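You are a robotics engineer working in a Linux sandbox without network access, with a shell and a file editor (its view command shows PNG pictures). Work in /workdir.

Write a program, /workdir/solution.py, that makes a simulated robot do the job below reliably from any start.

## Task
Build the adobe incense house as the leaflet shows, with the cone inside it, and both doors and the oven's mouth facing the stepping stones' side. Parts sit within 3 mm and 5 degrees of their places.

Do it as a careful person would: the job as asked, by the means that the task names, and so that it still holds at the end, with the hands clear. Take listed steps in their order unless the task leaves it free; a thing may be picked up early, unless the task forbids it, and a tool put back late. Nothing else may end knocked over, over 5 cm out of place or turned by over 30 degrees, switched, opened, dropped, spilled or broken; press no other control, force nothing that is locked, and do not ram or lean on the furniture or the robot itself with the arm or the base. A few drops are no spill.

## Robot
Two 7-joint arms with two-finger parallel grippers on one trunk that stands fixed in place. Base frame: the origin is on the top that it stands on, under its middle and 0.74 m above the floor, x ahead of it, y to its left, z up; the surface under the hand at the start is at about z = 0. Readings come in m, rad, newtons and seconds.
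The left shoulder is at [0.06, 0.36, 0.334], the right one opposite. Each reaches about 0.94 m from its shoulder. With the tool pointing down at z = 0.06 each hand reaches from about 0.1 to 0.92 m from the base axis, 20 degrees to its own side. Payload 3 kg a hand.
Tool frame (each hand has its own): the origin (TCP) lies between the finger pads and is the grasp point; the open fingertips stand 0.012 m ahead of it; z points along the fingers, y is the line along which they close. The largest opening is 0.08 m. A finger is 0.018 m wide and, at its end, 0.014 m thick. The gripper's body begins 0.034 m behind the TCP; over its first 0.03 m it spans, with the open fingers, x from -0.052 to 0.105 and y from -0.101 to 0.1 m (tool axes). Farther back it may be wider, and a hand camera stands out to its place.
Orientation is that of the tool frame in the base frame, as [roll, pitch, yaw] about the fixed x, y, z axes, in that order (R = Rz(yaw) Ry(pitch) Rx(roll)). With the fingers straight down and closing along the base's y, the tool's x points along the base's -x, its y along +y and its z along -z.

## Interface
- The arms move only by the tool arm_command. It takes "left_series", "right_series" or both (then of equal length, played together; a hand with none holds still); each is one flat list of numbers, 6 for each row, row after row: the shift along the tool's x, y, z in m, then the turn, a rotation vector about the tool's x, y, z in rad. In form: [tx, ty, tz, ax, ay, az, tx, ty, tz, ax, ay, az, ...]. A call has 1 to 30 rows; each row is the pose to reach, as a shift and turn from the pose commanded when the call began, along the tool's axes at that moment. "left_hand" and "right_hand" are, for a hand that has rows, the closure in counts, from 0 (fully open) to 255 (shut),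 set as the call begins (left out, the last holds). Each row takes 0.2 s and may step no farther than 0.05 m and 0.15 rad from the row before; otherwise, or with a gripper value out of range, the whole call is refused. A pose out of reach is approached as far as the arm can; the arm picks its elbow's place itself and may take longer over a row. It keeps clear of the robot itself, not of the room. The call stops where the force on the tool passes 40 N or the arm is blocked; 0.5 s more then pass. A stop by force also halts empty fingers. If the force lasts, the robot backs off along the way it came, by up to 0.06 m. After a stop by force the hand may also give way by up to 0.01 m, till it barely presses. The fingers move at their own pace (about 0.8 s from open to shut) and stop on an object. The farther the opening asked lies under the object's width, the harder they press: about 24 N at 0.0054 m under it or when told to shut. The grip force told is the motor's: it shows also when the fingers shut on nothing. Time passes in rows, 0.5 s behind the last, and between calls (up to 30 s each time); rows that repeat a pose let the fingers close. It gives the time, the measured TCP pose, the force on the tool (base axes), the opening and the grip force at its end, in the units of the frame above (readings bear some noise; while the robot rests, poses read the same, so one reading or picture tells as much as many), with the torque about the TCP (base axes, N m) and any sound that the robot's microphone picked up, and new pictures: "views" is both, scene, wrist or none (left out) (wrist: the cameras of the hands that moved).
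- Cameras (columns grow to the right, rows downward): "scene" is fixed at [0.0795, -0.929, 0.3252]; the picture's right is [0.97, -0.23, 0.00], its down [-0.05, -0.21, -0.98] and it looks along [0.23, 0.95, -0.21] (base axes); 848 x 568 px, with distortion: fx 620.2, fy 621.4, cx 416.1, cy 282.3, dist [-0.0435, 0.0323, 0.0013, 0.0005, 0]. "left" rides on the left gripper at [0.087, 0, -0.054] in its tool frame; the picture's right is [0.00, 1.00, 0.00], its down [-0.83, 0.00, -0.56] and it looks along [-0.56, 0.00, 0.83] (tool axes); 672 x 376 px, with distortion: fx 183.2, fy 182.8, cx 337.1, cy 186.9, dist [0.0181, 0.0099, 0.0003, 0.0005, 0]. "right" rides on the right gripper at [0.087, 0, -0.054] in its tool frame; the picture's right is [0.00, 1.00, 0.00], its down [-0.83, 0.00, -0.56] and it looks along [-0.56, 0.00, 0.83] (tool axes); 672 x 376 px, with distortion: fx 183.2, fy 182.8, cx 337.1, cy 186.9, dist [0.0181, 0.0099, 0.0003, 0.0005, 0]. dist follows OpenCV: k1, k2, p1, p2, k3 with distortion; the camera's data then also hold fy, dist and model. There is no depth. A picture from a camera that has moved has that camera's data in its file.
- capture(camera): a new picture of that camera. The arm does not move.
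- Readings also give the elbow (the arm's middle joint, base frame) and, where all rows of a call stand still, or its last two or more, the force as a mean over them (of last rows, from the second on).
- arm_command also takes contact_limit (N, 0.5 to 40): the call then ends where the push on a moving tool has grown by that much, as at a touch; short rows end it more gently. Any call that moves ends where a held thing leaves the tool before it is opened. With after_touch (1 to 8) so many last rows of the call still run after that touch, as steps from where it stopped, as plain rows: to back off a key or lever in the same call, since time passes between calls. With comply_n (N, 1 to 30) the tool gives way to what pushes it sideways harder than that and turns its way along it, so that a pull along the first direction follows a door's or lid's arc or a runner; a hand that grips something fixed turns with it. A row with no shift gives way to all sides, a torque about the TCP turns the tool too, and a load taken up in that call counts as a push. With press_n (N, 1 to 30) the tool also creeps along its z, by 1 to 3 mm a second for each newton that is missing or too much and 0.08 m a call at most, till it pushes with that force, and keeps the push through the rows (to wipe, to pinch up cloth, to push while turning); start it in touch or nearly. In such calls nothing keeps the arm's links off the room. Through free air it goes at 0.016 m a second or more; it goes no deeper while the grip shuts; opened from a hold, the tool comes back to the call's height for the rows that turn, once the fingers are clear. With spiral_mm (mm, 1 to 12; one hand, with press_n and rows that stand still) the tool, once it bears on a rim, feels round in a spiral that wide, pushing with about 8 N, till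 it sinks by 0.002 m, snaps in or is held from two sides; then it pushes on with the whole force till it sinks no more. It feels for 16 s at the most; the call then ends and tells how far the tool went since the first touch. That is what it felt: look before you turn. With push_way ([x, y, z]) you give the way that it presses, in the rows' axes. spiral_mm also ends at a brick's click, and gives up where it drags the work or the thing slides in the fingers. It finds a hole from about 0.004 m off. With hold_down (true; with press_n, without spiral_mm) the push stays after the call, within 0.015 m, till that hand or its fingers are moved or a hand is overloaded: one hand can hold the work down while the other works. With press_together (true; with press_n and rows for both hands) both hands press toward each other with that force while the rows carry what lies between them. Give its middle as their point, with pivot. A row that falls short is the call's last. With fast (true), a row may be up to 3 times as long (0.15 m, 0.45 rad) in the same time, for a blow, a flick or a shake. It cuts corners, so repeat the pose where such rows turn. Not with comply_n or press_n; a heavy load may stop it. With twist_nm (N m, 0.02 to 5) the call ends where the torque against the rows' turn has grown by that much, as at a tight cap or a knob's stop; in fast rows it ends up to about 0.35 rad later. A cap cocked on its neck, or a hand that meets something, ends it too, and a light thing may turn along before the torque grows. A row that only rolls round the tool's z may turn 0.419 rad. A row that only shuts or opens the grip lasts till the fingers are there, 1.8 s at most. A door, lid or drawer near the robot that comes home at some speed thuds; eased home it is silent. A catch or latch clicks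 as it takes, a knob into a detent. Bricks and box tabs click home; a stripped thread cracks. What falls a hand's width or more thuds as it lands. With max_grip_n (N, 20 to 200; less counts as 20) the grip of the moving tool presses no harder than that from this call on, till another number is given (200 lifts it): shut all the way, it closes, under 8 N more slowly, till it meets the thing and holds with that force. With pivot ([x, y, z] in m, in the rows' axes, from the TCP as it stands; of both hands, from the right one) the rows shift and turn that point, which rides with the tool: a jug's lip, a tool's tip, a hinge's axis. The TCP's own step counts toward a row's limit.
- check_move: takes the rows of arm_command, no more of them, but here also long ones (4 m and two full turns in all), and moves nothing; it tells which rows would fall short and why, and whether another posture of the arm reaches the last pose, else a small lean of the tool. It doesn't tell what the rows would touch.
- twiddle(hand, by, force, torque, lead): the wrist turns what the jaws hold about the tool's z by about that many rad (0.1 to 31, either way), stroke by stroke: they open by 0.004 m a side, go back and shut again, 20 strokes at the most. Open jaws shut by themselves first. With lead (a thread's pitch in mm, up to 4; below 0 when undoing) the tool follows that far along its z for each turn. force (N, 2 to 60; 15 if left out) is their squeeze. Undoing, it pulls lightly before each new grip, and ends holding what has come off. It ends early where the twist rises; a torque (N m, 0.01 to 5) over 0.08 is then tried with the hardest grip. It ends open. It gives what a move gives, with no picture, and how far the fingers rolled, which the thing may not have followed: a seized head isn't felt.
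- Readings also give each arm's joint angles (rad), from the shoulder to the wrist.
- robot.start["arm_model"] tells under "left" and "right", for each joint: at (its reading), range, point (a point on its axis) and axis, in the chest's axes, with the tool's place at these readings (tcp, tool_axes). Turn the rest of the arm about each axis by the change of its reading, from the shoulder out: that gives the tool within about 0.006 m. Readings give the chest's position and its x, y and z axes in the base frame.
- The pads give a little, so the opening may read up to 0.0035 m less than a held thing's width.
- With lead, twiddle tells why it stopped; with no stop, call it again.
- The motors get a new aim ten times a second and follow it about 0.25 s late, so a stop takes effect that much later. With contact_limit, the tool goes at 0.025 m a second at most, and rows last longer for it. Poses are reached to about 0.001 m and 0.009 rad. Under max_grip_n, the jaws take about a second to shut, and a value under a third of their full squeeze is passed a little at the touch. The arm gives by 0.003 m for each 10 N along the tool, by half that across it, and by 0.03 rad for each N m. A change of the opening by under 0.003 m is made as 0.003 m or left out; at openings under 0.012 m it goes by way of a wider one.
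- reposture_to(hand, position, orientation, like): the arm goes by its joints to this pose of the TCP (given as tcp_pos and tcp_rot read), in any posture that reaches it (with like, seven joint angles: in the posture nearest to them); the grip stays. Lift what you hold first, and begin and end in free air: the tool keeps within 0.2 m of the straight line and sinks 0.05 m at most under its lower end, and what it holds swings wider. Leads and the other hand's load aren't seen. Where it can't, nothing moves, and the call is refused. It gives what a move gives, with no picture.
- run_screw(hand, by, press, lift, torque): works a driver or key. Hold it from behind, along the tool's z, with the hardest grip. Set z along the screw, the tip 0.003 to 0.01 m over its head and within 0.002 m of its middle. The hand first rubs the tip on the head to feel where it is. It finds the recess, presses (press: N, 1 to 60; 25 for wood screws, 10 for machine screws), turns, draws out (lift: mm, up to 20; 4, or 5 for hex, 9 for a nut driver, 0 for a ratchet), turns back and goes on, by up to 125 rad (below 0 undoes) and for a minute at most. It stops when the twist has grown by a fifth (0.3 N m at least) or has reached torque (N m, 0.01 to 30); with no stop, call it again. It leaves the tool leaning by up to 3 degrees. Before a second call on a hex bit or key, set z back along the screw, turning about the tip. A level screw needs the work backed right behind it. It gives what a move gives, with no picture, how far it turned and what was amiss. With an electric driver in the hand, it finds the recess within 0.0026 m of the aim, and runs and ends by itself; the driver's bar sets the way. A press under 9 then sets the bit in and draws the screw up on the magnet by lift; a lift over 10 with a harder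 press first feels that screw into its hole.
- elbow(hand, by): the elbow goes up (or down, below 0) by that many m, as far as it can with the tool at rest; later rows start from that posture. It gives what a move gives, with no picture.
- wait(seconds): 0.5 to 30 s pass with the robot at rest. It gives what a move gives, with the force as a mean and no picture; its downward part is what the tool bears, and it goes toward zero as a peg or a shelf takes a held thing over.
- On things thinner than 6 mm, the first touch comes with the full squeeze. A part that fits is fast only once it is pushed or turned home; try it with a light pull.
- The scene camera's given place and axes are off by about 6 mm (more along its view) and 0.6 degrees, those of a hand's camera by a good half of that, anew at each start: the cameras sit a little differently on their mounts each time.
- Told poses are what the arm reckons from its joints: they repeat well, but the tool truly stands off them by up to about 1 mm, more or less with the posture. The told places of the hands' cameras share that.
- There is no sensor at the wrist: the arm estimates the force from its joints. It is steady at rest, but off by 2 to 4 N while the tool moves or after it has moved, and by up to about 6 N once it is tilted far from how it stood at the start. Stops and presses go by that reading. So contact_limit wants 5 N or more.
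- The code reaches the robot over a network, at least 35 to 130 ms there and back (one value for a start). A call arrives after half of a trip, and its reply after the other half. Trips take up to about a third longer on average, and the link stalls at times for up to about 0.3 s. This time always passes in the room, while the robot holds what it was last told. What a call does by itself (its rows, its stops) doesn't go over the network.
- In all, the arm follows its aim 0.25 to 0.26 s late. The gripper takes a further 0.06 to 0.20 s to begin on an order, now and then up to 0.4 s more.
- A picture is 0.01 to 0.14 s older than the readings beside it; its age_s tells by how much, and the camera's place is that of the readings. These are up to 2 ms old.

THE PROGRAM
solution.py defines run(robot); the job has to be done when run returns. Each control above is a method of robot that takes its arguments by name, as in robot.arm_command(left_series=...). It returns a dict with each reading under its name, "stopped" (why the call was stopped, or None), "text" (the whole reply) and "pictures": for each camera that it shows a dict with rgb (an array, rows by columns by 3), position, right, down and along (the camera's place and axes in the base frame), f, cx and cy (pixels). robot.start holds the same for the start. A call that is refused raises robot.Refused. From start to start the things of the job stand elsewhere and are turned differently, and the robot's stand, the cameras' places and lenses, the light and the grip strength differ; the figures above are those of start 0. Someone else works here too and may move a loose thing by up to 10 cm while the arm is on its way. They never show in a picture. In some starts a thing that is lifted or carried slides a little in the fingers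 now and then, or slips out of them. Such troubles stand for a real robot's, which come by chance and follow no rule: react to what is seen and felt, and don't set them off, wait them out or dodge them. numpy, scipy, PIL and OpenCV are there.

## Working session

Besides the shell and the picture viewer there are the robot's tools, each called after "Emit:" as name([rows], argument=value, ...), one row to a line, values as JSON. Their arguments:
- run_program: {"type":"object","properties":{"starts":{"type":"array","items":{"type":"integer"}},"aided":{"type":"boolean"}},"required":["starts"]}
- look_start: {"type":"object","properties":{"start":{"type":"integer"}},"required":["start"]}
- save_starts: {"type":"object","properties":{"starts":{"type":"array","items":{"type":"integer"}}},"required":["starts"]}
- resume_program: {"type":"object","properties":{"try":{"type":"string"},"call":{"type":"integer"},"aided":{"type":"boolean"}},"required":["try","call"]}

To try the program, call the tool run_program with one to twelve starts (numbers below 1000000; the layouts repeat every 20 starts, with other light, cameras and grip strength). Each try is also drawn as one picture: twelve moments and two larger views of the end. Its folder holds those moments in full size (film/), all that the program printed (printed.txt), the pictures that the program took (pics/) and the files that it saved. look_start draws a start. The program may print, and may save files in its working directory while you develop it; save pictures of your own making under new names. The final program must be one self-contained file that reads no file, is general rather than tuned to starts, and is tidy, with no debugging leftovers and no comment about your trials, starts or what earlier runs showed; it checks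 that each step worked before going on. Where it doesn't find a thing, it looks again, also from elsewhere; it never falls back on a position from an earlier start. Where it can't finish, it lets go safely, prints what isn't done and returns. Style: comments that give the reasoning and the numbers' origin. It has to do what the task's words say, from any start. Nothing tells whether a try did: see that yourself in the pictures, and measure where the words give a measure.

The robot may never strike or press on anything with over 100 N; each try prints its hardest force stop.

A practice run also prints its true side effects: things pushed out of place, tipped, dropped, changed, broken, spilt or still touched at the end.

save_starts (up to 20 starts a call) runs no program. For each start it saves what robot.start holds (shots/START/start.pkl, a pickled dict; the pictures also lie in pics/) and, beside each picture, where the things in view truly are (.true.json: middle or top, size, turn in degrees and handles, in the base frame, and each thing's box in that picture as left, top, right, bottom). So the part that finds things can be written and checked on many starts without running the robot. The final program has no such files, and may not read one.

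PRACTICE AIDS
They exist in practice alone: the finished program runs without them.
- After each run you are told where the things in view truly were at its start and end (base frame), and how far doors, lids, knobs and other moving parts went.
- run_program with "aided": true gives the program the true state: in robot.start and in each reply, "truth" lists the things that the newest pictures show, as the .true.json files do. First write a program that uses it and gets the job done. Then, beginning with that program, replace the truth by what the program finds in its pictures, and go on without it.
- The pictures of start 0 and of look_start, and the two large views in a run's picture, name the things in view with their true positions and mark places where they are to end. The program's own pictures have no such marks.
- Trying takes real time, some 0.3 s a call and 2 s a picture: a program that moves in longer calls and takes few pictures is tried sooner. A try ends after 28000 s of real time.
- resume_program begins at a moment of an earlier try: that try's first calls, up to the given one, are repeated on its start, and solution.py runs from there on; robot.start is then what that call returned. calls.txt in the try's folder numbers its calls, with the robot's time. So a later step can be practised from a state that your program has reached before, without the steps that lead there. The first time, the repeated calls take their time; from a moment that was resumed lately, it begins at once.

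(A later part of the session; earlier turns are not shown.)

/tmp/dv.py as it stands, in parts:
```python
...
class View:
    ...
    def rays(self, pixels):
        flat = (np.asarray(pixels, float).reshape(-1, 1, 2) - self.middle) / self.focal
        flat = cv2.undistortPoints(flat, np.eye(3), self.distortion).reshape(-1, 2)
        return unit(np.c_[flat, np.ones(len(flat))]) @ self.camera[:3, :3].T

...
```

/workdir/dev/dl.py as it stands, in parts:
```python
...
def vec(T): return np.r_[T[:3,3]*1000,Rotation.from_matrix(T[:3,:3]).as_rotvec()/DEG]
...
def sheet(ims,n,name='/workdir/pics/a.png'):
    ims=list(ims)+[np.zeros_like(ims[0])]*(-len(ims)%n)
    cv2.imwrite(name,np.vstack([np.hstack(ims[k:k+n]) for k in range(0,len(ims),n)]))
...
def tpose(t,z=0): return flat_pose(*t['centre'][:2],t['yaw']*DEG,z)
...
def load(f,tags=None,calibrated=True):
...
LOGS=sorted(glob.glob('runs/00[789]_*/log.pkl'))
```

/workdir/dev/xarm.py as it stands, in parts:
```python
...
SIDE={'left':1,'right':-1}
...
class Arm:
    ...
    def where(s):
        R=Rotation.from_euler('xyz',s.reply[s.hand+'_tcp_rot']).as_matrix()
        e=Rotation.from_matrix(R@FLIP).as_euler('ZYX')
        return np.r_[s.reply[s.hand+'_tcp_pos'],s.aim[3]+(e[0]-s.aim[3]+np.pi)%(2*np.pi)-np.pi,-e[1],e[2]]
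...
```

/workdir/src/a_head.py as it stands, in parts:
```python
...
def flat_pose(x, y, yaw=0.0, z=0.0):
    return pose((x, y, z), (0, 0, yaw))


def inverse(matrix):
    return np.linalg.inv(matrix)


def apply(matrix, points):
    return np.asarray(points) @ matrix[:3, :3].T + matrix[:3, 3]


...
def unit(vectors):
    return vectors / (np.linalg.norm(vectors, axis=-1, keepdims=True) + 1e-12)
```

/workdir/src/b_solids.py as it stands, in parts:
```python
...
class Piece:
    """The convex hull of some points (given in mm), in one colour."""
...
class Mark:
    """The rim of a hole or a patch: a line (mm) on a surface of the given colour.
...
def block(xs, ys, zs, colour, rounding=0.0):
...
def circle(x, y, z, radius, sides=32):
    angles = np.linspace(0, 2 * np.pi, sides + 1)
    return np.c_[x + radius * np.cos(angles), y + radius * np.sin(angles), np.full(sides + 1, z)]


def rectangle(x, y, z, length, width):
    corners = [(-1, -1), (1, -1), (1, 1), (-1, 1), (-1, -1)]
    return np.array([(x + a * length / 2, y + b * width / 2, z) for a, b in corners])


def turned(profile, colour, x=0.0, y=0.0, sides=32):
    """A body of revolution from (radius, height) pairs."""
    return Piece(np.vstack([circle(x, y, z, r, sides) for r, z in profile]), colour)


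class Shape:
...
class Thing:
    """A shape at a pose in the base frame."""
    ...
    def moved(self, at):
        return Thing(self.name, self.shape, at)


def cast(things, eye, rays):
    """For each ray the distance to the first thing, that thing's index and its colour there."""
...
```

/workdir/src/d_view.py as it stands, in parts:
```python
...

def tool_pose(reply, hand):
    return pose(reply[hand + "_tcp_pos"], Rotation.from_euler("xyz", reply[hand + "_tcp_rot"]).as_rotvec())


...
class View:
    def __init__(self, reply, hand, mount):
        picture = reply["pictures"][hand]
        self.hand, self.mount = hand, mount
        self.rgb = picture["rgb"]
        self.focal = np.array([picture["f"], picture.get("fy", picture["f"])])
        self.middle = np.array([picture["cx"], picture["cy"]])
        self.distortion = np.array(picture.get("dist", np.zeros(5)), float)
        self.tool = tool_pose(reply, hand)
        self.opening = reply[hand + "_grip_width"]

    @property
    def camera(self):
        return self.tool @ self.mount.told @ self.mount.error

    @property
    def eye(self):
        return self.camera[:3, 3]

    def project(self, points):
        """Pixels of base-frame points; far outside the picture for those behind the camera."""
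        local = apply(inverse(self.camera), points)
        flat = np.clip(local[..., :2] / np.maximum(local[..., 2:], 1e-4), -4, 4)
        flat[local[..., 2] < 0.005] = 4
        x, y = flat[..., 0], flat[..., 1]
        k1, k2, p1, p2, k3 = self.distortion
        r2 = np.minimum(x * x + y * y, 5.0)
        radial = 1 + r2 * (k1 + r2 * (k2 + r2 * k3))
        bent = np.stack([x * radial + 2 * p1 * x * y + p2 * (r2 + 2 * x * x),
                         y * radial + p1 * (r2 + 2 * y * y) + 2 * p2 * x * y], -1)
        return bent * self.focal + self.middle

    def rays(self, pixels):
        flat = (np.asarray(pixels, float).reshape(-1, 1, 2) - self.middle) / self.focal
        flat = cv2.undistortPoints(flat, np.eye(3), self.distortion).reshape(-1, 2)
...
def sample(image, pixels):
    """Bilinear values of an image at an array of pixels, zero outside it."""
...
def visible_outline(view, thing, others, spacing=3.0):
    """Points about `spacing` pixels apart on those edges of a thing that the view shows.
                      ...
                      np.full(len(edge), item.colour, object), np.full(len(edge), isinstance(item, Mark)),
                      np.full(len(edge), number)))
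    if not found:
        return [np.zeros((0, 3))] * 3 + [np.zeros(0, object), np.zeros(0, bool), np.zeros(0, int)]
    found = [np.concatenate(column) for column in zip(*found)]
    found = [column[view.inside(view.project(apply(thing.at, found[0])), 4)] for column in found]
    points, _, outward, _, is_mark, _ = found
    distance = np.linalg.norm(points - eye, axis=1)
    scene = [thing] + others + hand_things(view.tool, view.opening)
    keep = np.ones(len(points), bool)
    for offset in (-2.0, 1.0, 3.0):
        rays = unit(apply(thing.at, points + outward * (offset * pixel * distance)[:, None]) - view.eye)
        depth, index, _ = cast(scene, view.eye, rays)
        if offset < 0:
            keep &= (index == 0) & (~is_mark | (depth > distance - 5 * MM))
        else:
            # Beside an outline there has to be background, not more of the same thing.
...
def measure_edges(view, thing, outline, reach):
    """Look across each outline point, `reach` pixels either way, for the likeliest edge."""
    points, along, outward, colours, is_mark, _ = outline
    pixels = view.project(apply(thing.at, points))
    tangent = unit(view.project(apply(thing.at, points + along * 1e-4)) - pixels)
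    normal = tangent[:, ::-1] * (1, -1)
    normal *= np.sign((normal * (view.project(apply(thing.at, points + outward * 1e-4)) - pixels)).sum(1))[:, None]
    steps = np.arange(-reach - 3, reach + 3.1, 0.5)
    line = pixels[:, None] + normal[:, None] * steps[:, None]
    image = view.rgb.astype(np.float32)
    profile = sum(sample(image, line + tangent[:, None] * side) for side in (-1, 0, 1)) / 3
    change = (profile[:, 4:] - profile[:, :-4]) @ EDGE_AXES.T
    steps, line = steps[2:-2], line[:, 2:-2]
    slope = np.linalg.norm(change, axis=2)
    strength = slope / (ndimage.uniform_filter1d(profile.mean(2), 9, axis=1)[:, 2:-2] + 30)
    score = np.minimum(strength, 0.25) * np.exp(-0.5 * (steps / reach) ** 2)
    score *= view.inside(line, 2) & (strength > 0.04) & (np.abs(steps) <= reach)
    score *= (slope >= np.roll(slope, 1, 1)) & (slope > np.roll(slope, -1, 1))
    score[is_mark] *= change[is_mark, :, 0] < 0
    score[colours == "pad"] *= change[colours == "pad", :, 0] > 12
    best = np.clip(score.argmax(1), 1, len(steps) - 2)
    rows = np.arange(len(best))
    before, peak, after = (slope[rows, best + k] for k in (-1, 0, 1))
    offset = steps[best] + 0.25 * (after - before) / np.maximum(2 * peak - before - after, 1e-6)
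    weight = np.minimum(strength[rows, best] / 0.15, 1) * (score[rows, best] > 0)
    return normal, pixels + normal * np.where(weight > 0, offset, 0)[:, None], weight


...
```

View /workdir/pics/a.png

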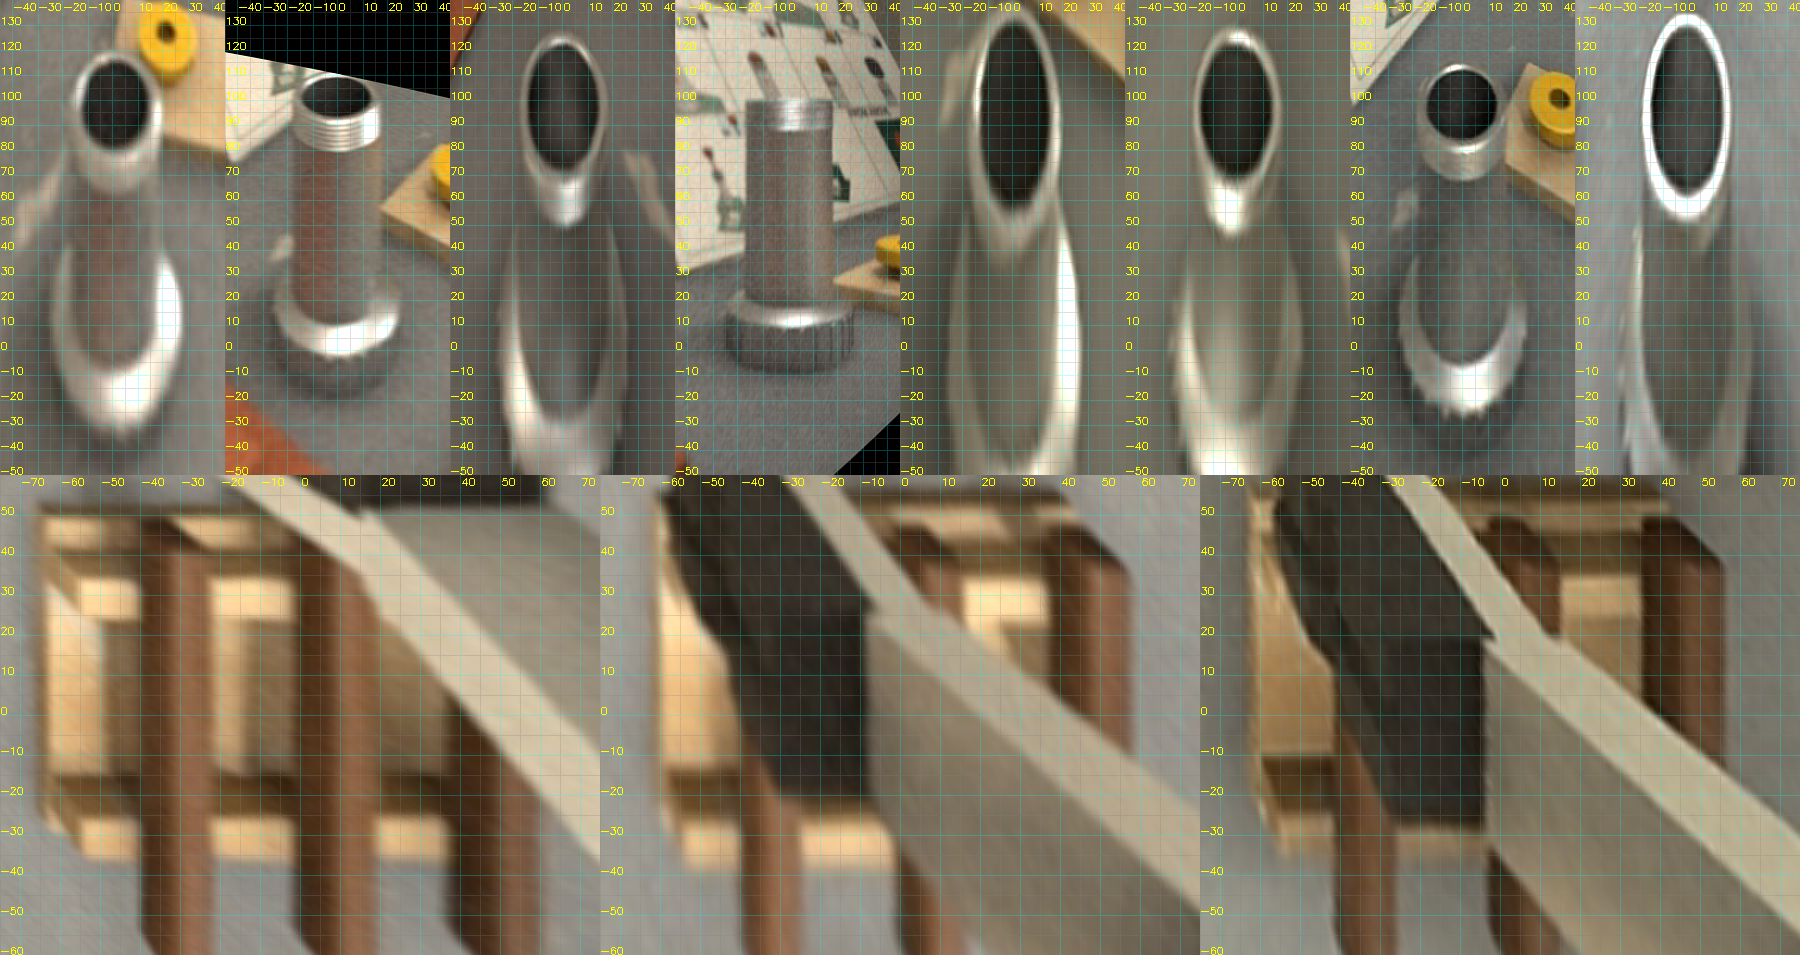

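```bash
cd /workdir && cat > src/c_shapes.py <<'E'
# ----------------------------------------------------------------------------
# The kit. Sizes (mm) are measured on the parts. Each part's frame has its origin under
# its middle and its axes as they lie in the finished house: x along the plinth toward
# the oven's end, -y toward the stepping stones.
# ----------------------------------------------------------------------------

UP = (0, 0, 1)
HOUSE_AT, OVEN_AT, CACTUS_AT = (-36, 14), (66, -30), (68, 34)
STONES = [(-60.5, -37), (-52, -49), (-35, -55.7), (-17, -54.7), (1.5, -51.7), (19.5, -53.7)]
BLOCK_AT, SPIGOT_AT = (-18, 0), (27, 4)


def rod(start, end, radius, colour):
    ball = np.vstack([circle(0, 0, radius * np.sin(a), radius * np.cos(a), 12) for a in np.linspace(-1.3, 1.3, 6)])
    return Piece(np.vstack([ball + start, ball + end]), colour)


def teal_panel(xs, zs, y):
    """A painted door or window, standing 1 mm out of a front face."""
    rim = [(xs[a], y - 1, zs[b]) for a, b in ((0, 0), (1, 0), (1, 1), (0, 1), (0, 0))]
    return block(xs, (y - 1, y + 1), zs, "teal"), Mark(rim, (0, -1, 0), "adobe")


def make_plinth():
    x, y = HOUSE_AT
    rims = [rectangle(x, y - 33, 14, 71.6, 11.6), rectangle(x, y + 33, 14, 51.6, 11.6),
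            rectangle(x - 51, y, 14, 11.6, 31.6), rectangle(x + 51, y, 14, 11.6, 31.6),
            circle(x, y, 14, 16.8), circle(*OVEN_AT, 14, 21.8), circle(*CACTUS_AT, 14, 13.8)]
    stones = [turned([(6, 13), (6, 14.3)], "tile", *at, sides=12) for at in STONES]
    return Shape([block((-105, 105), (-68, 68), (0, 14), "sand", 1.5)] + stones,
                 [Mark(rim, UP, "sand") for rim in rims])


def make_long_wall(half_tab, panels=()):
    """A wall on a 6 mm tab, with three notches for the beams."""
    pieces = [block((-56, 56), (-5, 5), (6, 47), "adobe", 1.8), block((-half_tab, half_tab), (-5, 5), (0, 12), "adobe", 0.5)]
    pieces += [block(xs, (-5, 5), (36, 66.7), "adobe", 1.8) for xs in ((-56, -31.8), (-20.5, -5.7), (5.7, 20.5), (31.8, 56))]
    return Shape(pieces + [piece for piece, _ in panels], [rim for _, rim in panels])


def make_room():
    panels = [teal_panel((-13.3, -2.5), (1.5, 20.5), -18), teal_panel((5, 13.7), (11.5, 19.7), -18)]
    return Shape([block((-21, 21), (-18, 18), (0, 32.5), "adobe", 1.7)] + [piece for piece, _ in panels],
                 [rim for _, rim in panels])


def make_oven():
    def radius(z):
        return 20.9 * np.sqrt(1 - (np.maximum(z - 17, 0) / 23.1) ** 2)

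    heights = np.r_[0, 17 + 23.1 * np.sin(np.linspace(0, 1.5, 9))]
    arch = np.linspace(0, np.pi, 13)
    x, z = np.r_[7.4, 7.4 * np.cos(arch), -7.4], np.r_[1, 15.4 + 6.4 * np.sin(arch), 1]
    rim = np.c_[x, -np.sqrt(radius(z) ** 2 - x ** 2), z]
    # The table shows through the foot of the mouth, so only its upper part is dark.
    dark = Piece([(a, -radius(c) * depth, c) for a in (-5, 5) for c in (10, 20) for depth in (0.9, 1.005)], "soot")
    return Shape([turned(list(zip(radius(heights), heights)), "cream"), dark], [Mark(rim, unit(rim * (1, 1, 0)), "cream")])


def make_cactus():
    pieces = [turned([(12.2, 0), (12.9, 1), (12.9, 20.4)], "tile"), rod((0, 0, 15), (0, 0, 62.3), 6.5, "green")]
    for x, elbow, top in ((12.8, 43.3, 55.4), (-12.8, 36.3, 48.2)):
        pieces += [rod((0, 0, elbow), (x, 0, elbow), 3.7, "green"), rod((x, 0, elbow), (x, 0, top), 3.7, "green")]
    return Shape(pieces)


def bore(radius, z, x=0, y=0):
    """The shade in the top of a deep hole."""
    return turned([(radius, z - 1), (radius, z + 0.05)], "soot", x, y, 12)


SHAPES = {
    "plinth": make_plinth(),
    "holder": Shape([turned([(15.1, 0), (16.1, 1), (16.1, 14.8), (15.1, 15.8)], "blue")],
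                    [Mark(circle(0, 0, 15.8, 8.4), UP, "blue")]),
    "cone": Shape([turned([(7.3, 0), (7.3, 17.3), (1.3, 32)], "soot")]),
    "door wall": make_long_wall(35, [teal_panel((-33, -10.5), (8.5, 42), -5), teal_panel((14.5, 34), (20.5, 39.7), -5)]),
    "plain wall": make_long_wall(25),
    "short wall": Shape([block((-27, 27), (-5, 5), (6, 66.7), "adobe", 1.8), block((-15, 15), (-5, 5), (0, 12), "adobe", 0.5)]),
    "beam": Shape([block((-52.3, 52.3), (-5.1, 5.1), (0, 10), "timber", 2.7)]),
    "roof": Shape([block((-45, 45), (-27, 27), (0, 6.6), "tile", 1.8), block((-27, -9), (-9, 9), (3, 20.6), "tile", 1.2),
                   turned([(6, 3), (6, 14.7), (5, 15.7)], "tile", *SPIGOT_AT), bore(2.7, 15.7, *SPIGOT_AT)],
                  [Mark(circle(*SPIGOT_AT, 15.7, 3), UP, "tile")]),
    "room": make_room(),
    "chimney": Shape([turned([(9.8, 0), (10.5, 1), (11.1, 12.2), (9.7, 19.8)], "cream"),
                      turned([(9.7, 19.8), (10.2, 23), (10.7, 26)], "cream")], [Mark(circle(0, 0, 26, 6.8), UP, "cream")]),
    "oven": make_oven(),
    "cactus": make_cactus(),
    # What the walls and the beams dry on.
    "rack": Shape([block((-69.7, 69.7), (-64, 64), (0, 15.3), "wood", 0.8)]),
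    "board": Shape([block((-42, 42), (-55, 55), (0, 6), "wood", 0.5)]
                   + [block((x - 5, x + 5), (-55, 55), (0, 14), "wood", 0.5) for x in (-30, 30)]),
    # The tall things near the kit: leaflets on their stands, and a neighbouring kit's steel tube.
    "leaflet": Shape([Piece([(x, y, z) for y in (-210, 210) for x, z in ((0, 0), (135, 265), (193, 0))], "paper")]),
    "barrel": Shape([turned([(25.5, 0), (25.5, 16), (18, 21)], "steel", sides=16),
                     turned([(18, 0), (18, 100)], "steel", sides=16), bore(14, 100)],
                    [Mark(circle(0, 0, 100, 14.5), UP, "steel")]),
}

# The hand in the tool frame: the data sheet's outline, divided up as the cameras show it.
FINGER = Shape([block((-9.3, 9.3), (0, 14.3), (-8, 12), "hand"),
                Piece([(x, y, z) for x in (-10.5, 10.5) for y, z in ((6, -8), (15, -8), (27, -34), (14, -34))], "hand"),
                block((-10.5, 10.5), (0, 27), (-36, -27), "hand")])
PALM = Shape([block((-31, 31), (-101, 101), (-105, -34), "hand", 6)])
FITTINGS = Shape([block((-52, -25), (-22, 22), (-90, -42), "hand"), block((72, 110), (-16, 16), (-88, -48), "hand"),
                  block((25, 80), (-12, 12), (-110, -62), "hand"),
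                  turned([(50, -105), (62, -130), (62, -300)], "hand", sides=12)])
# Three corners of a finger's dark pad, as the hand's own camera sees them.
PAD_CORNERS = np.array([(8.8, 9.3, 8.7), (8.8, 9.4, -5.4), (-8.8, 8.4, -6.25)])

SHOULDER = {hand: np.array([0.06, 0.36 * side]) for hand, side in SIDE.items()}
ARM_FOOT = Shape([turned([(74, 0), (70, 60), (58, 140)], "robot", sides=16), turned([(60, 0), (62, 400)], "robot", sides=16),
                  Piece([(x, y * s, z) for s in (-1, 1) for x, y, z in ((0, 74, 0), (-130, 95, 0), (-130, 50, 90), (0, 55, 110))], "robot")])
BODY = [Thing("robot", Shape([turned([(52, 0), (52, 400)], "robot", sides=16)]), np.eye(4))]
BODY += [Thing("robot", ARM_FOOT, flat_pose(*at)) for at in SHOULDER.values()]


def hand_things(tool, opening):
    """The palm and the two fingers."""
    return [Thing("hand", PALM, tool), Thing("hand", FINGER, tool @ flat_pose(0, opening / 2)),
            Thing("hand", FINGER, tool @ flat_pose(0, -opening / 2, np.pi))]


def make(kind, at):
    return Thing(kind, SHAPES[kind], at)


E
cat >> dev/dl.py <<'E'
KIND={'clay yard plinth':('plinth',0,0),'door wall':('door wall',9,0),'plain wall':('plain wall',9,0),'short wall':('short wall',9,0),'roof beam':('beam',14,0),'flat roof':('roof',0,0),'upper room':('room',0,0),
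'chimney pot':('chimney',0,0),'incense holder':('holder',0,0),'incense cone':('cone',0,0),'dome oven':('oven',0,0),'clay cactus':('cactus',0,0),'slotted drying block':('rack',0,0),'ribbed drying board':('board',0,90),
'extruder barrel':('barrel',0,0),'adobe house leaflet':('leaflet',0,90),'extruder leaflet':('leaflet',0,90)}
def scene(T):
    S=[]
    for t in T:
        if t['name'] in KIND:
            k,z,a=KIND[t['name']]; at=tpose(t,z*MM)@flat_pose(0,0,a*DEG)
            S.append(make(k,at@flat_pose(-0.0965,0) if k=='leaflet' else at))
    return S
PLINTH=SHAPES['plinth']
E
cat > dev/col.py <<'E'
exec(open('/workdir/dev/dl.py').read())
D={}
for f in LOGS:
    V,T=load(f); S=scene(T)
    for v in V:
        if v.tag=='shut': continue
        g=np.stack(np.meshgrid(np.arange(1,672,3),np.arange(1,376,3)),-1); rays=v.rays(g.reshape(-1,2))
        d,i,c=cast(S+BODY+hand_things(v.tool,v.opening),v.eye,rays); c=c.astype(str)
        P=v.eye+rays*(-v.eye[2]/np.minimum(rays[:,2],-1e-3))[:,None]
        c=np.where((i<0)&(P[:,0]>0.0)&(P[:,0]<0.6)&(P[:,1]>-0.33)&(P[:,1]<0.4),'table',c).reshape(g.shape[:2])
        im=cv2.GaussianBlur(v.rgb.astype('f'),(0,0),0.8)[1::3,1::3]
        if (c=='table').sum()<200: continue
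        ref=np.median(im[c=='table'],0); D.setdefault('ref',[]).append(ref[None])
        for k in set(c.ravel()):
            m=cv2.erode((c==k).astype('uint8'),np.ones((2,2) if k in('teal','soot','green') else (3,3),'uint8'))>0
            if k and m.any():
                x=im[m]; x=x[np.random.permutation(len(x))[:150]]; D.setdefault(k,[]).append(np.c_[x,np.tile(ref,(len(x),1))])
D={k:np.vstack(x) for k,x in D.items()}; pickle.dump(D,open('dev/col.pkl','wb'))
print(np.percentile(D['ref'],[1,10,50,90,99],axis=0))
E
time python3 dev/col.py; cat > dev/col2.py <<'E'
import pickle,numpy as np,cv2
np.set_printoptions(precision=2,suppress=True,linewidth=200)
D=pickle.load(open('dev/col.pkl','rb')); D.pop('ref')
cols={'table':(128,128,128),'sand':(0,255,255),'wood':(0,180,180),'adobe':(0,128,255),'tile':(0,0,255),'timber':(255,0,255),'cream':(255,255,255),'blue':(255,0,0),'green':(0,255,0),'teal':(255,255,0),'soot':(200,100,100),'paper':(180,220,180)}
A=np.zeros((700,1600,3),'uint8')
for k in cols:
    x=D[k]; l=np.log(x[:,:3]/x[:,3:]+0.05); a=l[:,0]-l[:,2]; b=l[:,1]-(l[:,0]+l[:,2])/2; L=l.mean(1)
    print(k,len(x),'warm',np.percentile(a,[3,16,50,84,97]),'green',np.percentile(b,[3,16,50,84,97]),'L',np.percentile(L,[3,16,50,84,97]))
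    for i in np.random.permutation(len(x))[:2500]:
        cv2.circle(A,(int(400+a[i]*230),int(420-b[i]*500)),1,cols[k],-1); cv2.circle(A,(int(1200+a[i]*230),int(250-L[i]*200)),1,cols[k],-1)
cv2.imwrite('pics/a.png',A)
E
python3 dev/col2.py
```

```text
[[ 58.2   58.44  52.5 ]
 [ 83.27  81.14  72.69]
 [ 99.99  95.32  87.78]
 [123.66 115.69 109.39]
 [136.71 128.63 120.09]]
table 55500 warm [-0.03 -0.02  0.    0.02  0.06] green [-0.01 -0.    0.    0.01  0.02] L [-0.28 -0.09  0.06  0.17  0.28]
sand 51307 warm [0.32 0.35 0.38 0.45 0.52] green [0.05 0.05 0.06 0.07 0.09] L [-0.37  0.08  0.4   0.52  0.57]
wood 48024 warm [0.24 0.33 0.4  0.48 0.58] green [0.02 0.03 0.04 0.06 0.07] L [-0.52 -0.23  0.05  0.26  0.42]
adobe 41528 warm [0.56 0.6  0.67 0.77 1.01] green [0.02 0.03 0.04 0.06 0.1 ] L [-1.04 -0.7  -0.3   0.09  0.23]
tile 29733 warm [0.85 0.9  0.94 1.02 1.21] green [-0.1  -0.09 -0.08 -0.06 -0.02] L [-1.13 -0.71 -0.35 -0.21 -0.13]
timber 19917 warm [0.36 0.5  0.66 0.8  0.91] green [-0.03 -0.02  0.    0.04  0.07] L [-1.34 -1.08 -0.69 -0.38 -0.25]
cream 20164 warm [0.05 0.08 0.11 0.15 0.2 ] green [-0.    0.    0.01  0.02  0.03] L [-0.66 -0.14  0.27  0.54  0.65]
blue 7966 warm [-1.37 -1.11 -0.96 -0.85 -0.75] green [-0.08 -0.05 -0.02  0.    0.03] L [-1.62 -1.18 -0.69 -0.24 -0.09]
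green 7831 warm [0.04 0.1  0.17 0.25 0.43] green [0.17 0.45 0.58 0.64 0.69] L [-1.29 -1.03 -0.75 -0.43 -0.14]
teal 3389 warm [-1.19 -0.79  0.1   0.57  0.82] green [0.03 0.05 0.14 0.44 0.57] L [-1.19 -0.91 -0.55 -0.2   0.22]
soot 8572 warm [-0.    0.03  0.13  0.52  0.7 ] green [-0.11 -0.05 -0.    0.02  0.05] L [-2.22 -1.69 -1.21 -0.75 -0.4 ]
paper 39486 warm [0.05 0.08 0.12 0.39 0.62] green [-0.02  0.01  0.01  0.04  0.07] L [-0.69 -0.2   0.39  0.6   0.71]
real	0m33.311s
user	0m58.103s
sys	0m6.845s
```

View /workdir/pics/a.png

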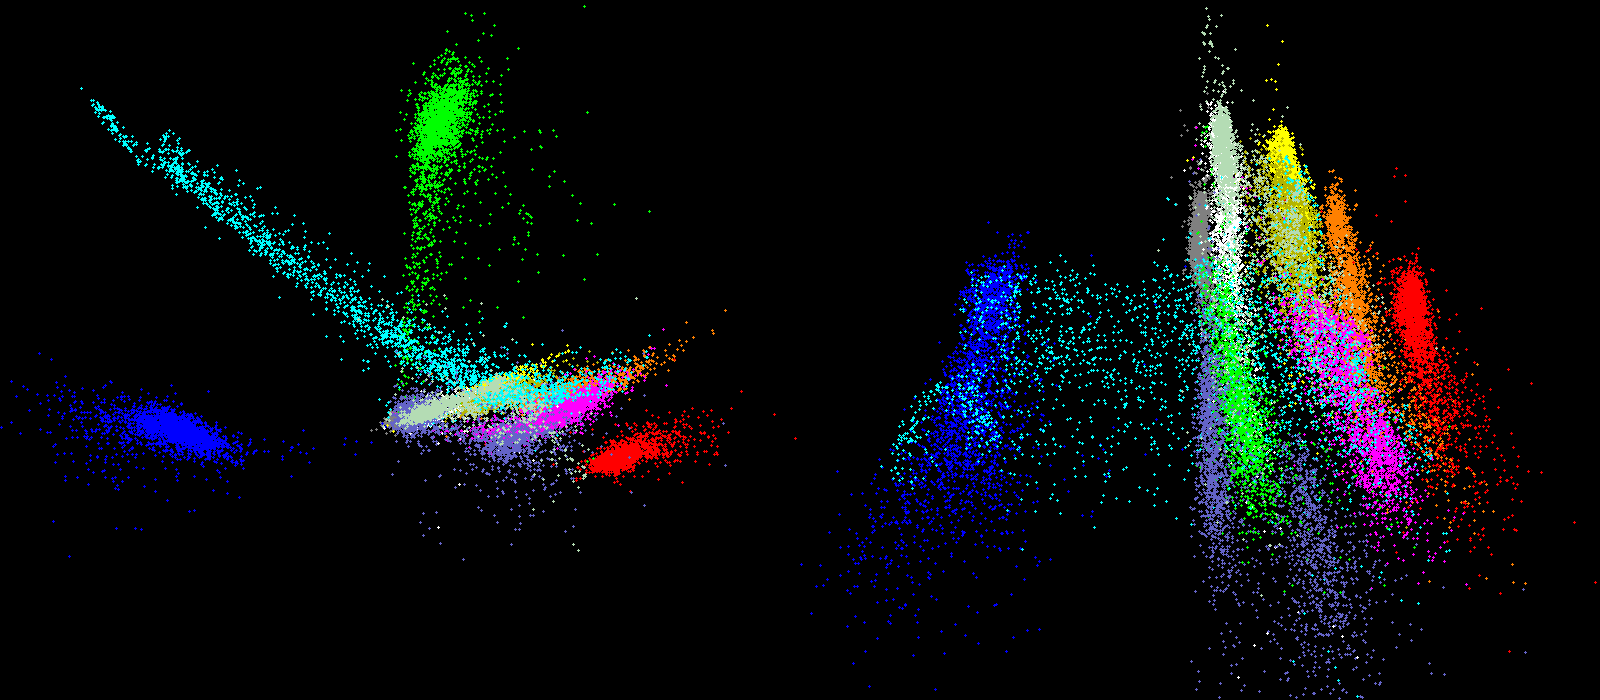

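```bash
cd /workdir && python3 - <<'E'
s=open('src/c_shapes.py').read()
s=s.replace('''for depth in (0.9, 1.005)], "soot")''','''for depth in (0.85, 1.005)], "shade")''')
s=s.replace('''turned([(radius, z - 1), (radius, z + 0.05)], "soot", x, y, 12)''','''turned([(radius, z - 8), (radius, z + 0.05)], "shade", x, y, 12)''')
s=s.replace('"wood"','"sand"').replace('"paper"','"cream"').replace('"soot"','"char"')
open('src/c_shapes.py','w').write(s)
s=open('src/d_view.py').read()
s=s.replace('''        self.opening = reply[hand + "_grip_width"]
''','''        self.opening = reply[hand + "_grip_width"]
        self.tones = self.measure_tones()

    def measure_tones(self):
        """Warmth, greenness and brightness of each pixel, as logarithms against the table's grey.

        This takes out the camera's colour cast and exposure. The table is the coolest
        large surface in the room."""
        smooth = cv2.GaussianBlur(self.rgb.astype(np.float32), (0, 0), 0.8)
        pixels = np.mgrid[4:smooth.shape[1]:8, 4:smooth.shape[0]:8].reshape(2, -1).T
        rays = self.rays(pixels)
        spots = self.eye + rays * (self.eye[2] / np.maximum(-rays[:, 2:], 1e-3))
        chosen = (spots[:, 0] > -0.1) & (spots[:, 0] < 0.7) & (np.abs(spots[:, 1]) < 0.6)
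        chosen &= cast(BODY + hand_things(self.tool, self.opening), self.eye, rays)[1] < 0
        colours = smooth[pixels[:, 1], pixels[:, 0]][chosen if chosen.sum() > 50 else slice(None)] + 1
        warmth = np.log(colours[:, 0] / colours[:, 2])
        grey = np.median(colours[warmth > -0.5] if (warmth > -0.5).any() else colours, axis=0)
        centre = np.percentile(np.maximum(warmth, -0.3), 12)
        for _ in range(3):
            near = np.abs(warmth - centre) < 0.035
            if near.any():
                centre, grey = np.median(warmth[near]), np.median(colours[near], axis=0)
        self.grey = grey
        return np.log(smooth / grey + 0.05).astype(np.float32) @ TONE_AXES.T
''')
s=s.replace('''def tool_pose(reply, hand):''','''TONE_AXES = np.array([[1, 0, -1], [-0.5, 1, -0.5], [1 / 3, 1 / 3, 1 / 3]], np.float32)
# The range of warmth, greenness and brightness that each material shows, in light and shade.
COLOURS = {
    "table": ((-0.15, 0.06), (-0.05, 0.05), (-0.9, 0.5)),
    "cream": ((0.055, 0.26), (-0.04, 0.06), (-0.8, 2.0)),
    "sand": ((0.24, 0.57), (0.012, 0.12), (-0.7, 1.2)),
    "adobe": ((0.54, 1.15), (0.005, 0.13), (-1.3, 0.5)),
    "tile": ((0.72, 1.45), (-0.17, -0.022), (-1.5, 0.3)),
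    "timber": ((0.32, 1.0), (-0.06, 0.055), (-1.6, -0.2)),
    "char": ((0.1, 0.85), (-0.18, 0.03), (-3.5, -0.62)),
    "shade": ((-0.25, 1.3), (-0.2, 0.2), (-3.5, -0.6)),
    "blue": ((-2.2, -0.4), (-0.25, 0.13), (-2.2, 0.4)),
    "teal": ((-2.0, -0.05), (0.14, 0.9), (-1.8, 0.3)),
    "green": ((-0.1, 0.55), (0.18, 1.2), (-1.8, 0.3)),
}


def membership(colour, tones):
    """How well tones fit a material: 1 well inside its ranges, a half on their borders."""
    share = 1.0
    for axis, (bounds, softness) in enumerate(zip(COLOURS[colour], (0.025, 0.025, 0.15))):
        for bound, sign in zip(bounds, (1, -1)):
            share = share * np.clip(0.5 + sign * (tones[..., axis] - bound) / (softness + 0.15 * abs(bound)), 0, 1)
    return share


def tool_pose(reply, hand):''')
open('src/d_view.py','w').write(s)
E
cat > dev/t9.py <<'E'
exec(open('/workdir/dev/dl.py').read())
cols={'table':(90,90,90),'sand':(0,255,255),'adobe':(0,128,255),'tile':(0,0,255),'timber':(160,0,160),'cream':(255,255,255),'blue':(255,0,0),'green':(0,255,0),'teal':(255,255,0),'char':(255,150,200)}
ims=[]
for f,i in zip(LOGS[2::3],(10,3,11,12,7,13)):
    V,T=load(f); v=V[i]; m=np.stack([membership(c,v.tones) for c in cols],-1); m/=np.maximum(m.sum(-1,keepdims=True),1)
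    ims+=[v.rgb[...,::-1],(m@np.array(list(cols.values()))).astype('uint8')]
sheet([cv2.resize(i,None,fx=.72,fy=.72,interpolation=cv2.INTER_AREA) for i in ims],4)
E
python3 dev/t9.py
```

```text
(no output)
```

View /workdir/pics/a.png

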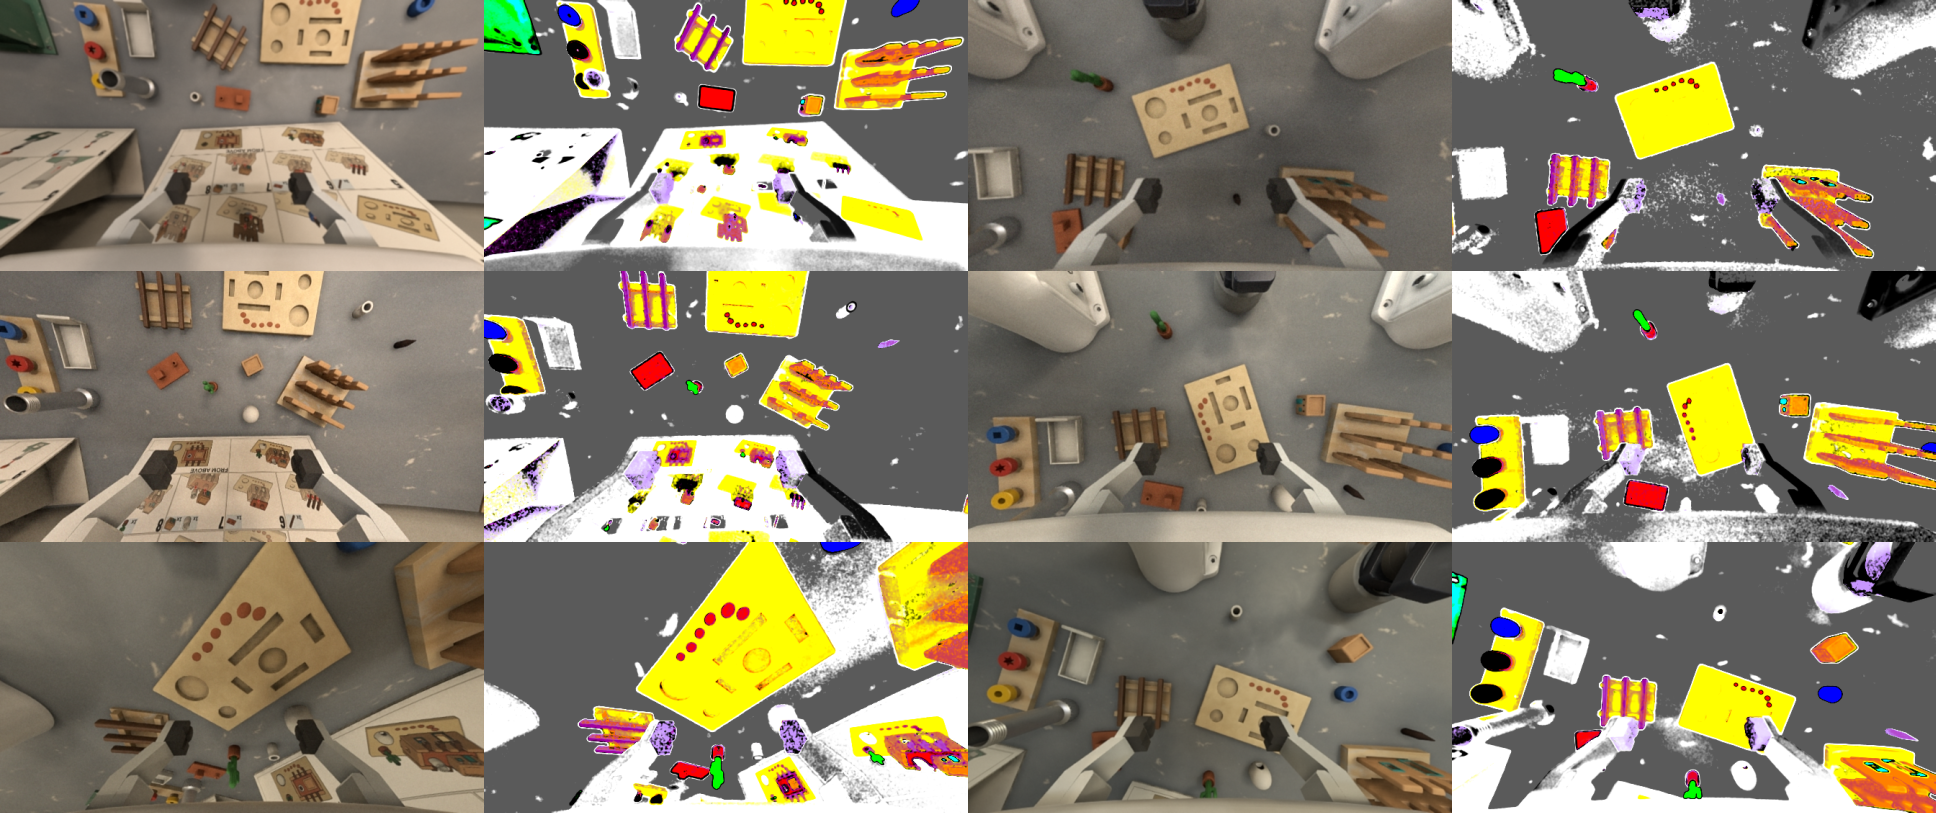

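```bash
cd /workdir && python3 - <<'E'
s=open('src/d_view.py').read()
s=s.replace('''    score[is_mark] *= change[is_mark, :, 0] < 0
''','''    score[is_mark] *= change[is_mark, :, 0] < 0
    for colour in set(colours) & set(COLOURS):
        own = colours == colour
        score[own] *= 0.25 + membership(colour, sample(view.tones, line[own] - 2 * normal[own, None]))
''')
open('src/d_view.py','w').write(s)
E
cat > src/e_find.py <<'E'


# ----------------------------------------------------------------------------
# Finding things
# ----------------------------------------------------------------------------

def sight_depth(view, things):
    """A coarse picture (a pixel for 4 x 4) of how far the view reaches before these things."""
    height, width = view.rgb.shape[0] // 4, view.rgb.shape[1] // 4
    pixels = np.mgrid[:height, :width][::-1].reshape(2, -1).T * 4 + 1.5
    depth = cast(things + BODY + hand_things(view.tool, view.opening), view.eye, view.rays(pixels))[0]
    return ndimage.minimum_filter(np.minimum(depth, 9).reshape(height, width), 3).astype(np.float32)


def section(things, z, half, cell):
    """The colours of some things where a level plane cuts them, on a square grid of cells."""
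    axis = np.arange(-half, half + 1) * cell
    points = np.stack(np.broadcast_arrays(axis[None], axis[:, None], z), -1)
    colours = np.full(points.shape[:2], "", object)
    for thing in things:
        own = apply(inverse(thing.at), points)
        for piece in thing.shape.pieces:
            near = np.linalg.norm(own - piece.centre, axis=-1) < piece.radius
            near[near] = (own[near] @ piece.planes[:, :3].T + piece.planes[:, 3]).max(1) < 0
            colours[near] = piece.colour
    return colours


def propose(views, things, others, area, turns, count=3, cell=3 * MM):
    """The likeliest places (score, pose) in an area (x0, x1, y0, y1) for a rigid group of things.

    A point inside a thing has its colour from every side; a point just beside it has
    another colour from at least one side. Level sections are scored that way at every
    place and turn."""
    points = np.vstack([apply(thing.at, thing.shape.points) for thing in things])
    half = int((np.linalg.norm(points[:, :2], axis=1).max() + 10 * MM) / cell) + 1
    xs, ys = (np.arange(low - half * cell, high + half * cell, cell) for low, high in (area[:2], area[2:]))
    depths = [sight_depth(view, others) for view in views]
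    layers = []
    for z in points[:, 2].min() + np.ptp(points[:, 2]) * np.array([0.18, 0.3, 0.65, 0.95]):
        grid = np.stack(np.broadcast_arrays(xs[None], ys[:, None], z), -1)
        seen = []
        for view, depth in zip(views, depths):
            pixels = view.project(grid)
            distance = np.linalg.norm(grid - view.eye, axis=-1)
            clear = view.inside(pixels, 2) & (distance < sample(depth, np.clip(pixels / 4 - 0.4, 0, None)))
            seen.append((sample(view.tones, pixels), clear * (0.3 / np.maximum(distance, 0.15)) ** 2))
        # The section is cut three times finer than the grid, so that thin things keep their weight.
        colours = section(things, z, 3 * half + 1, cell / 3)
        for colour in set(colours.ravel()) & set(COLOURS):
            shares = [(membership(colour, tones), weight) for tones, weight in seen]
            inside = sum(share * weight for share, weight in shares) / (sum(weight for _, weight in shares) + 0.2)
            beside = 1 - np.min([np.where(weight > 0, share, 1) for share, weight in shares], axis=0)
            beside[sum(weight for _, weight in shares) == 0] = 0.7
            away = ndimage.distance_transform_edt(colours != colour) * cell / 3
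            masks = [cv2.blur(mask.astype(np.float32), (3, 3)) for mask in (away == 0, (away > 2 * MM) & (away < 9 * MM))]
            layers.append((min(1, 0.25 + (away == 0).sum() / (colours != "").sum()), inside, beside, masks))
    best = np.zeros((len(ys), len(xs)))
    best_turn = np.zeros_like(best)
    for turn in turns:
        matrix = cv2.getRotationMatrix2D((3 * half + 1.0,) * 2, -turn / DEG, 1)
        total = 0
        for weight, inside, beside, masks in layers:
            kernels = [cv2.warpAffine(mask, matrix, mask.shape)[1::3, 1::3] for mask in masks]
            filled, free = (cv2.filter2D(field.astype(np.float32), -1, kernel / (kernel.sum() + 1e-6))
                            for field, kernel in zip((inside, beside), kernels))
            total = total + weight * filled * free
        best_turn[total > best] = turn
        best = np.maximum(best, total)
    best = best[half:-half, half:-half] / sum(layer[0] for layer in layers)
    found = []
    for _ in range(count):
        row, column = np.unravel_index(best.argmax(), best.shape)
        found.append((best[row, column], flat_pose(xs[column + half], ys[row + half], best_turn[row + half, column + half])))
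        cv2.circle(best, (int(column), int(row)), half, 0, -1)
    return found


def colour_match(views, things, others):
    """For each colour of the things: how many pixels should show it, and the share that do."""
    tally = {}
    for view in views:
        pixels = view.project(np.vstack([apply(thing.at, thing.shape.points) for thing in things]))
        low, high = np.maximum(pixels.min(0), 1), np.minimum(pixels.max(0), np.array(view.rgb.shape[1::-1]) - 2)
        if (high - low).min() < 2:
            continue
        step = max(1.0, np.sqrt(np.prod(high - low) / 2500))
        pixels = np.mgrid[low[0]:high[0]:step, low[1]:high[1]:step].reshape(2, -1).T
        _, index, colours = cast(things + others + BODY + hand_things(view.tool, view.opening), view.eye, view.rays(pixels))
        own = (index >= 0) & (index < len(things))
        for colour in set(colours[own]) & set(COLOURS):
            shares = membership(colour, sample(view.tones, pixels[own & (colours == colour)]))
            tally[colour] = tally.get(colour, 0) + np.array([len(shares), shares.sum()]) * step ** 2
    return {colour: (area, matched / area) for colour, (area, matched) in tally.items()}


def nearest_views(views, things, others, count):
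    """The views that show the most of the things' outlines."""
    centre = np.mean([thing.centre for thing in things], axis=0)
    views = [view for view in views if view.inside(view.project(centre), -60)]
    shown = [sum(len(visible_outline(view, thing, others, 6)[0]) for thing in things) for view in views]
    return [views[number] for number in np.argsort(shown)[::-1][:count] if shown[number] > 2]
E
sed -i 's/    scene = \[thing\] + others + hand_things/    scene = [thing] + others + BODY + hand_things/' src/d_view.py
cat > dev/t10.py <<'E'
exec(open('/workdir/dev/dl.py').read())
I=np.eye(4)
G={'leaflet':[Thing('l',Shape([block((0,30),(-210,210),(0,4),'cream')]),I)],'plinth':[make('plinth',I)],
'rack':[make('rack',I),make('door wall',flat_pose(0,-.044,0,.009)),make('plain wall',flat_pose(0,0,0,.009))]+[make('short wall',flat_pose(x,.044,0,.009)) for x in(-.036,.036)],
'board':[make('board',I)]+[make('beam',flat_pose(0,y,0,.014)) for y in(-.038,0,.038)]}
for k in('barrel','roof','room','cactus','oven','holder','chimney','cone'): G[k]=[make(k,I)]
for f in LOGS[int(sys.argv[1])::int(sys.argv[2])]:
    V,T=load(f,['survey','calib']); S=scene(T); others=[]; s=f[5:-8]; t0=time.time()
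    for k,g in G.items():
        turns=np.arange(-15,16,3) if k=='leaflet' else [0] if k in('barrel','holder','chimney','cone') else np.arange(0,360,10 if k!='oven' else 20)
        P=propose(V,g,others,(0.35,0.7,-0.9,0.4) if k=='leaflet' else (0.0,0.62,-0.56,0.55),np.array(turns)*DEG,cell=(5 if k in('leaflet','plinth','rack') else 3)*MM)
        tr=[t for t in S if t.name==k]; e=min([vec(inverse(t.at)@P[0][1]) for t in tr],key=lambda e:np.abs(e[:2]).sum())
        s+=f' | {k} {P[0][0]:.2f}/{P[1][0]:.2f} {np.hypot(*e[:2]):.0f}'+(f' {e[5]:.0f}°' if len(turns)>1 else '')
        if k=='leaflet': others+=[make(k,p) for sc,p in P if sc>0.35]; s+=str([(round(sc,2),vec(p)[[0,1,5]].round().tolist()) for sc,p in P[1:]])
        else: others+=[t.moved(P[0][1]@t.at) for t in g]
    print(s.replace('np.float64',''),round(time.time()-t0),flush=True)
E
export OMP_NUM_THREADS=1 OPENBLAS_NUM_THREADS=1; (python3 dev/t10.py 0 2 > /tmp/o1 & python3 dev/t10.py 1 2 > /tmp/o2; wait); cat /tmp/o1 /tmp/o2
```

```text
Still running in the background as job /tmp/bash_jobs.1000/c0a9bbcf735c (pid 2359).
```

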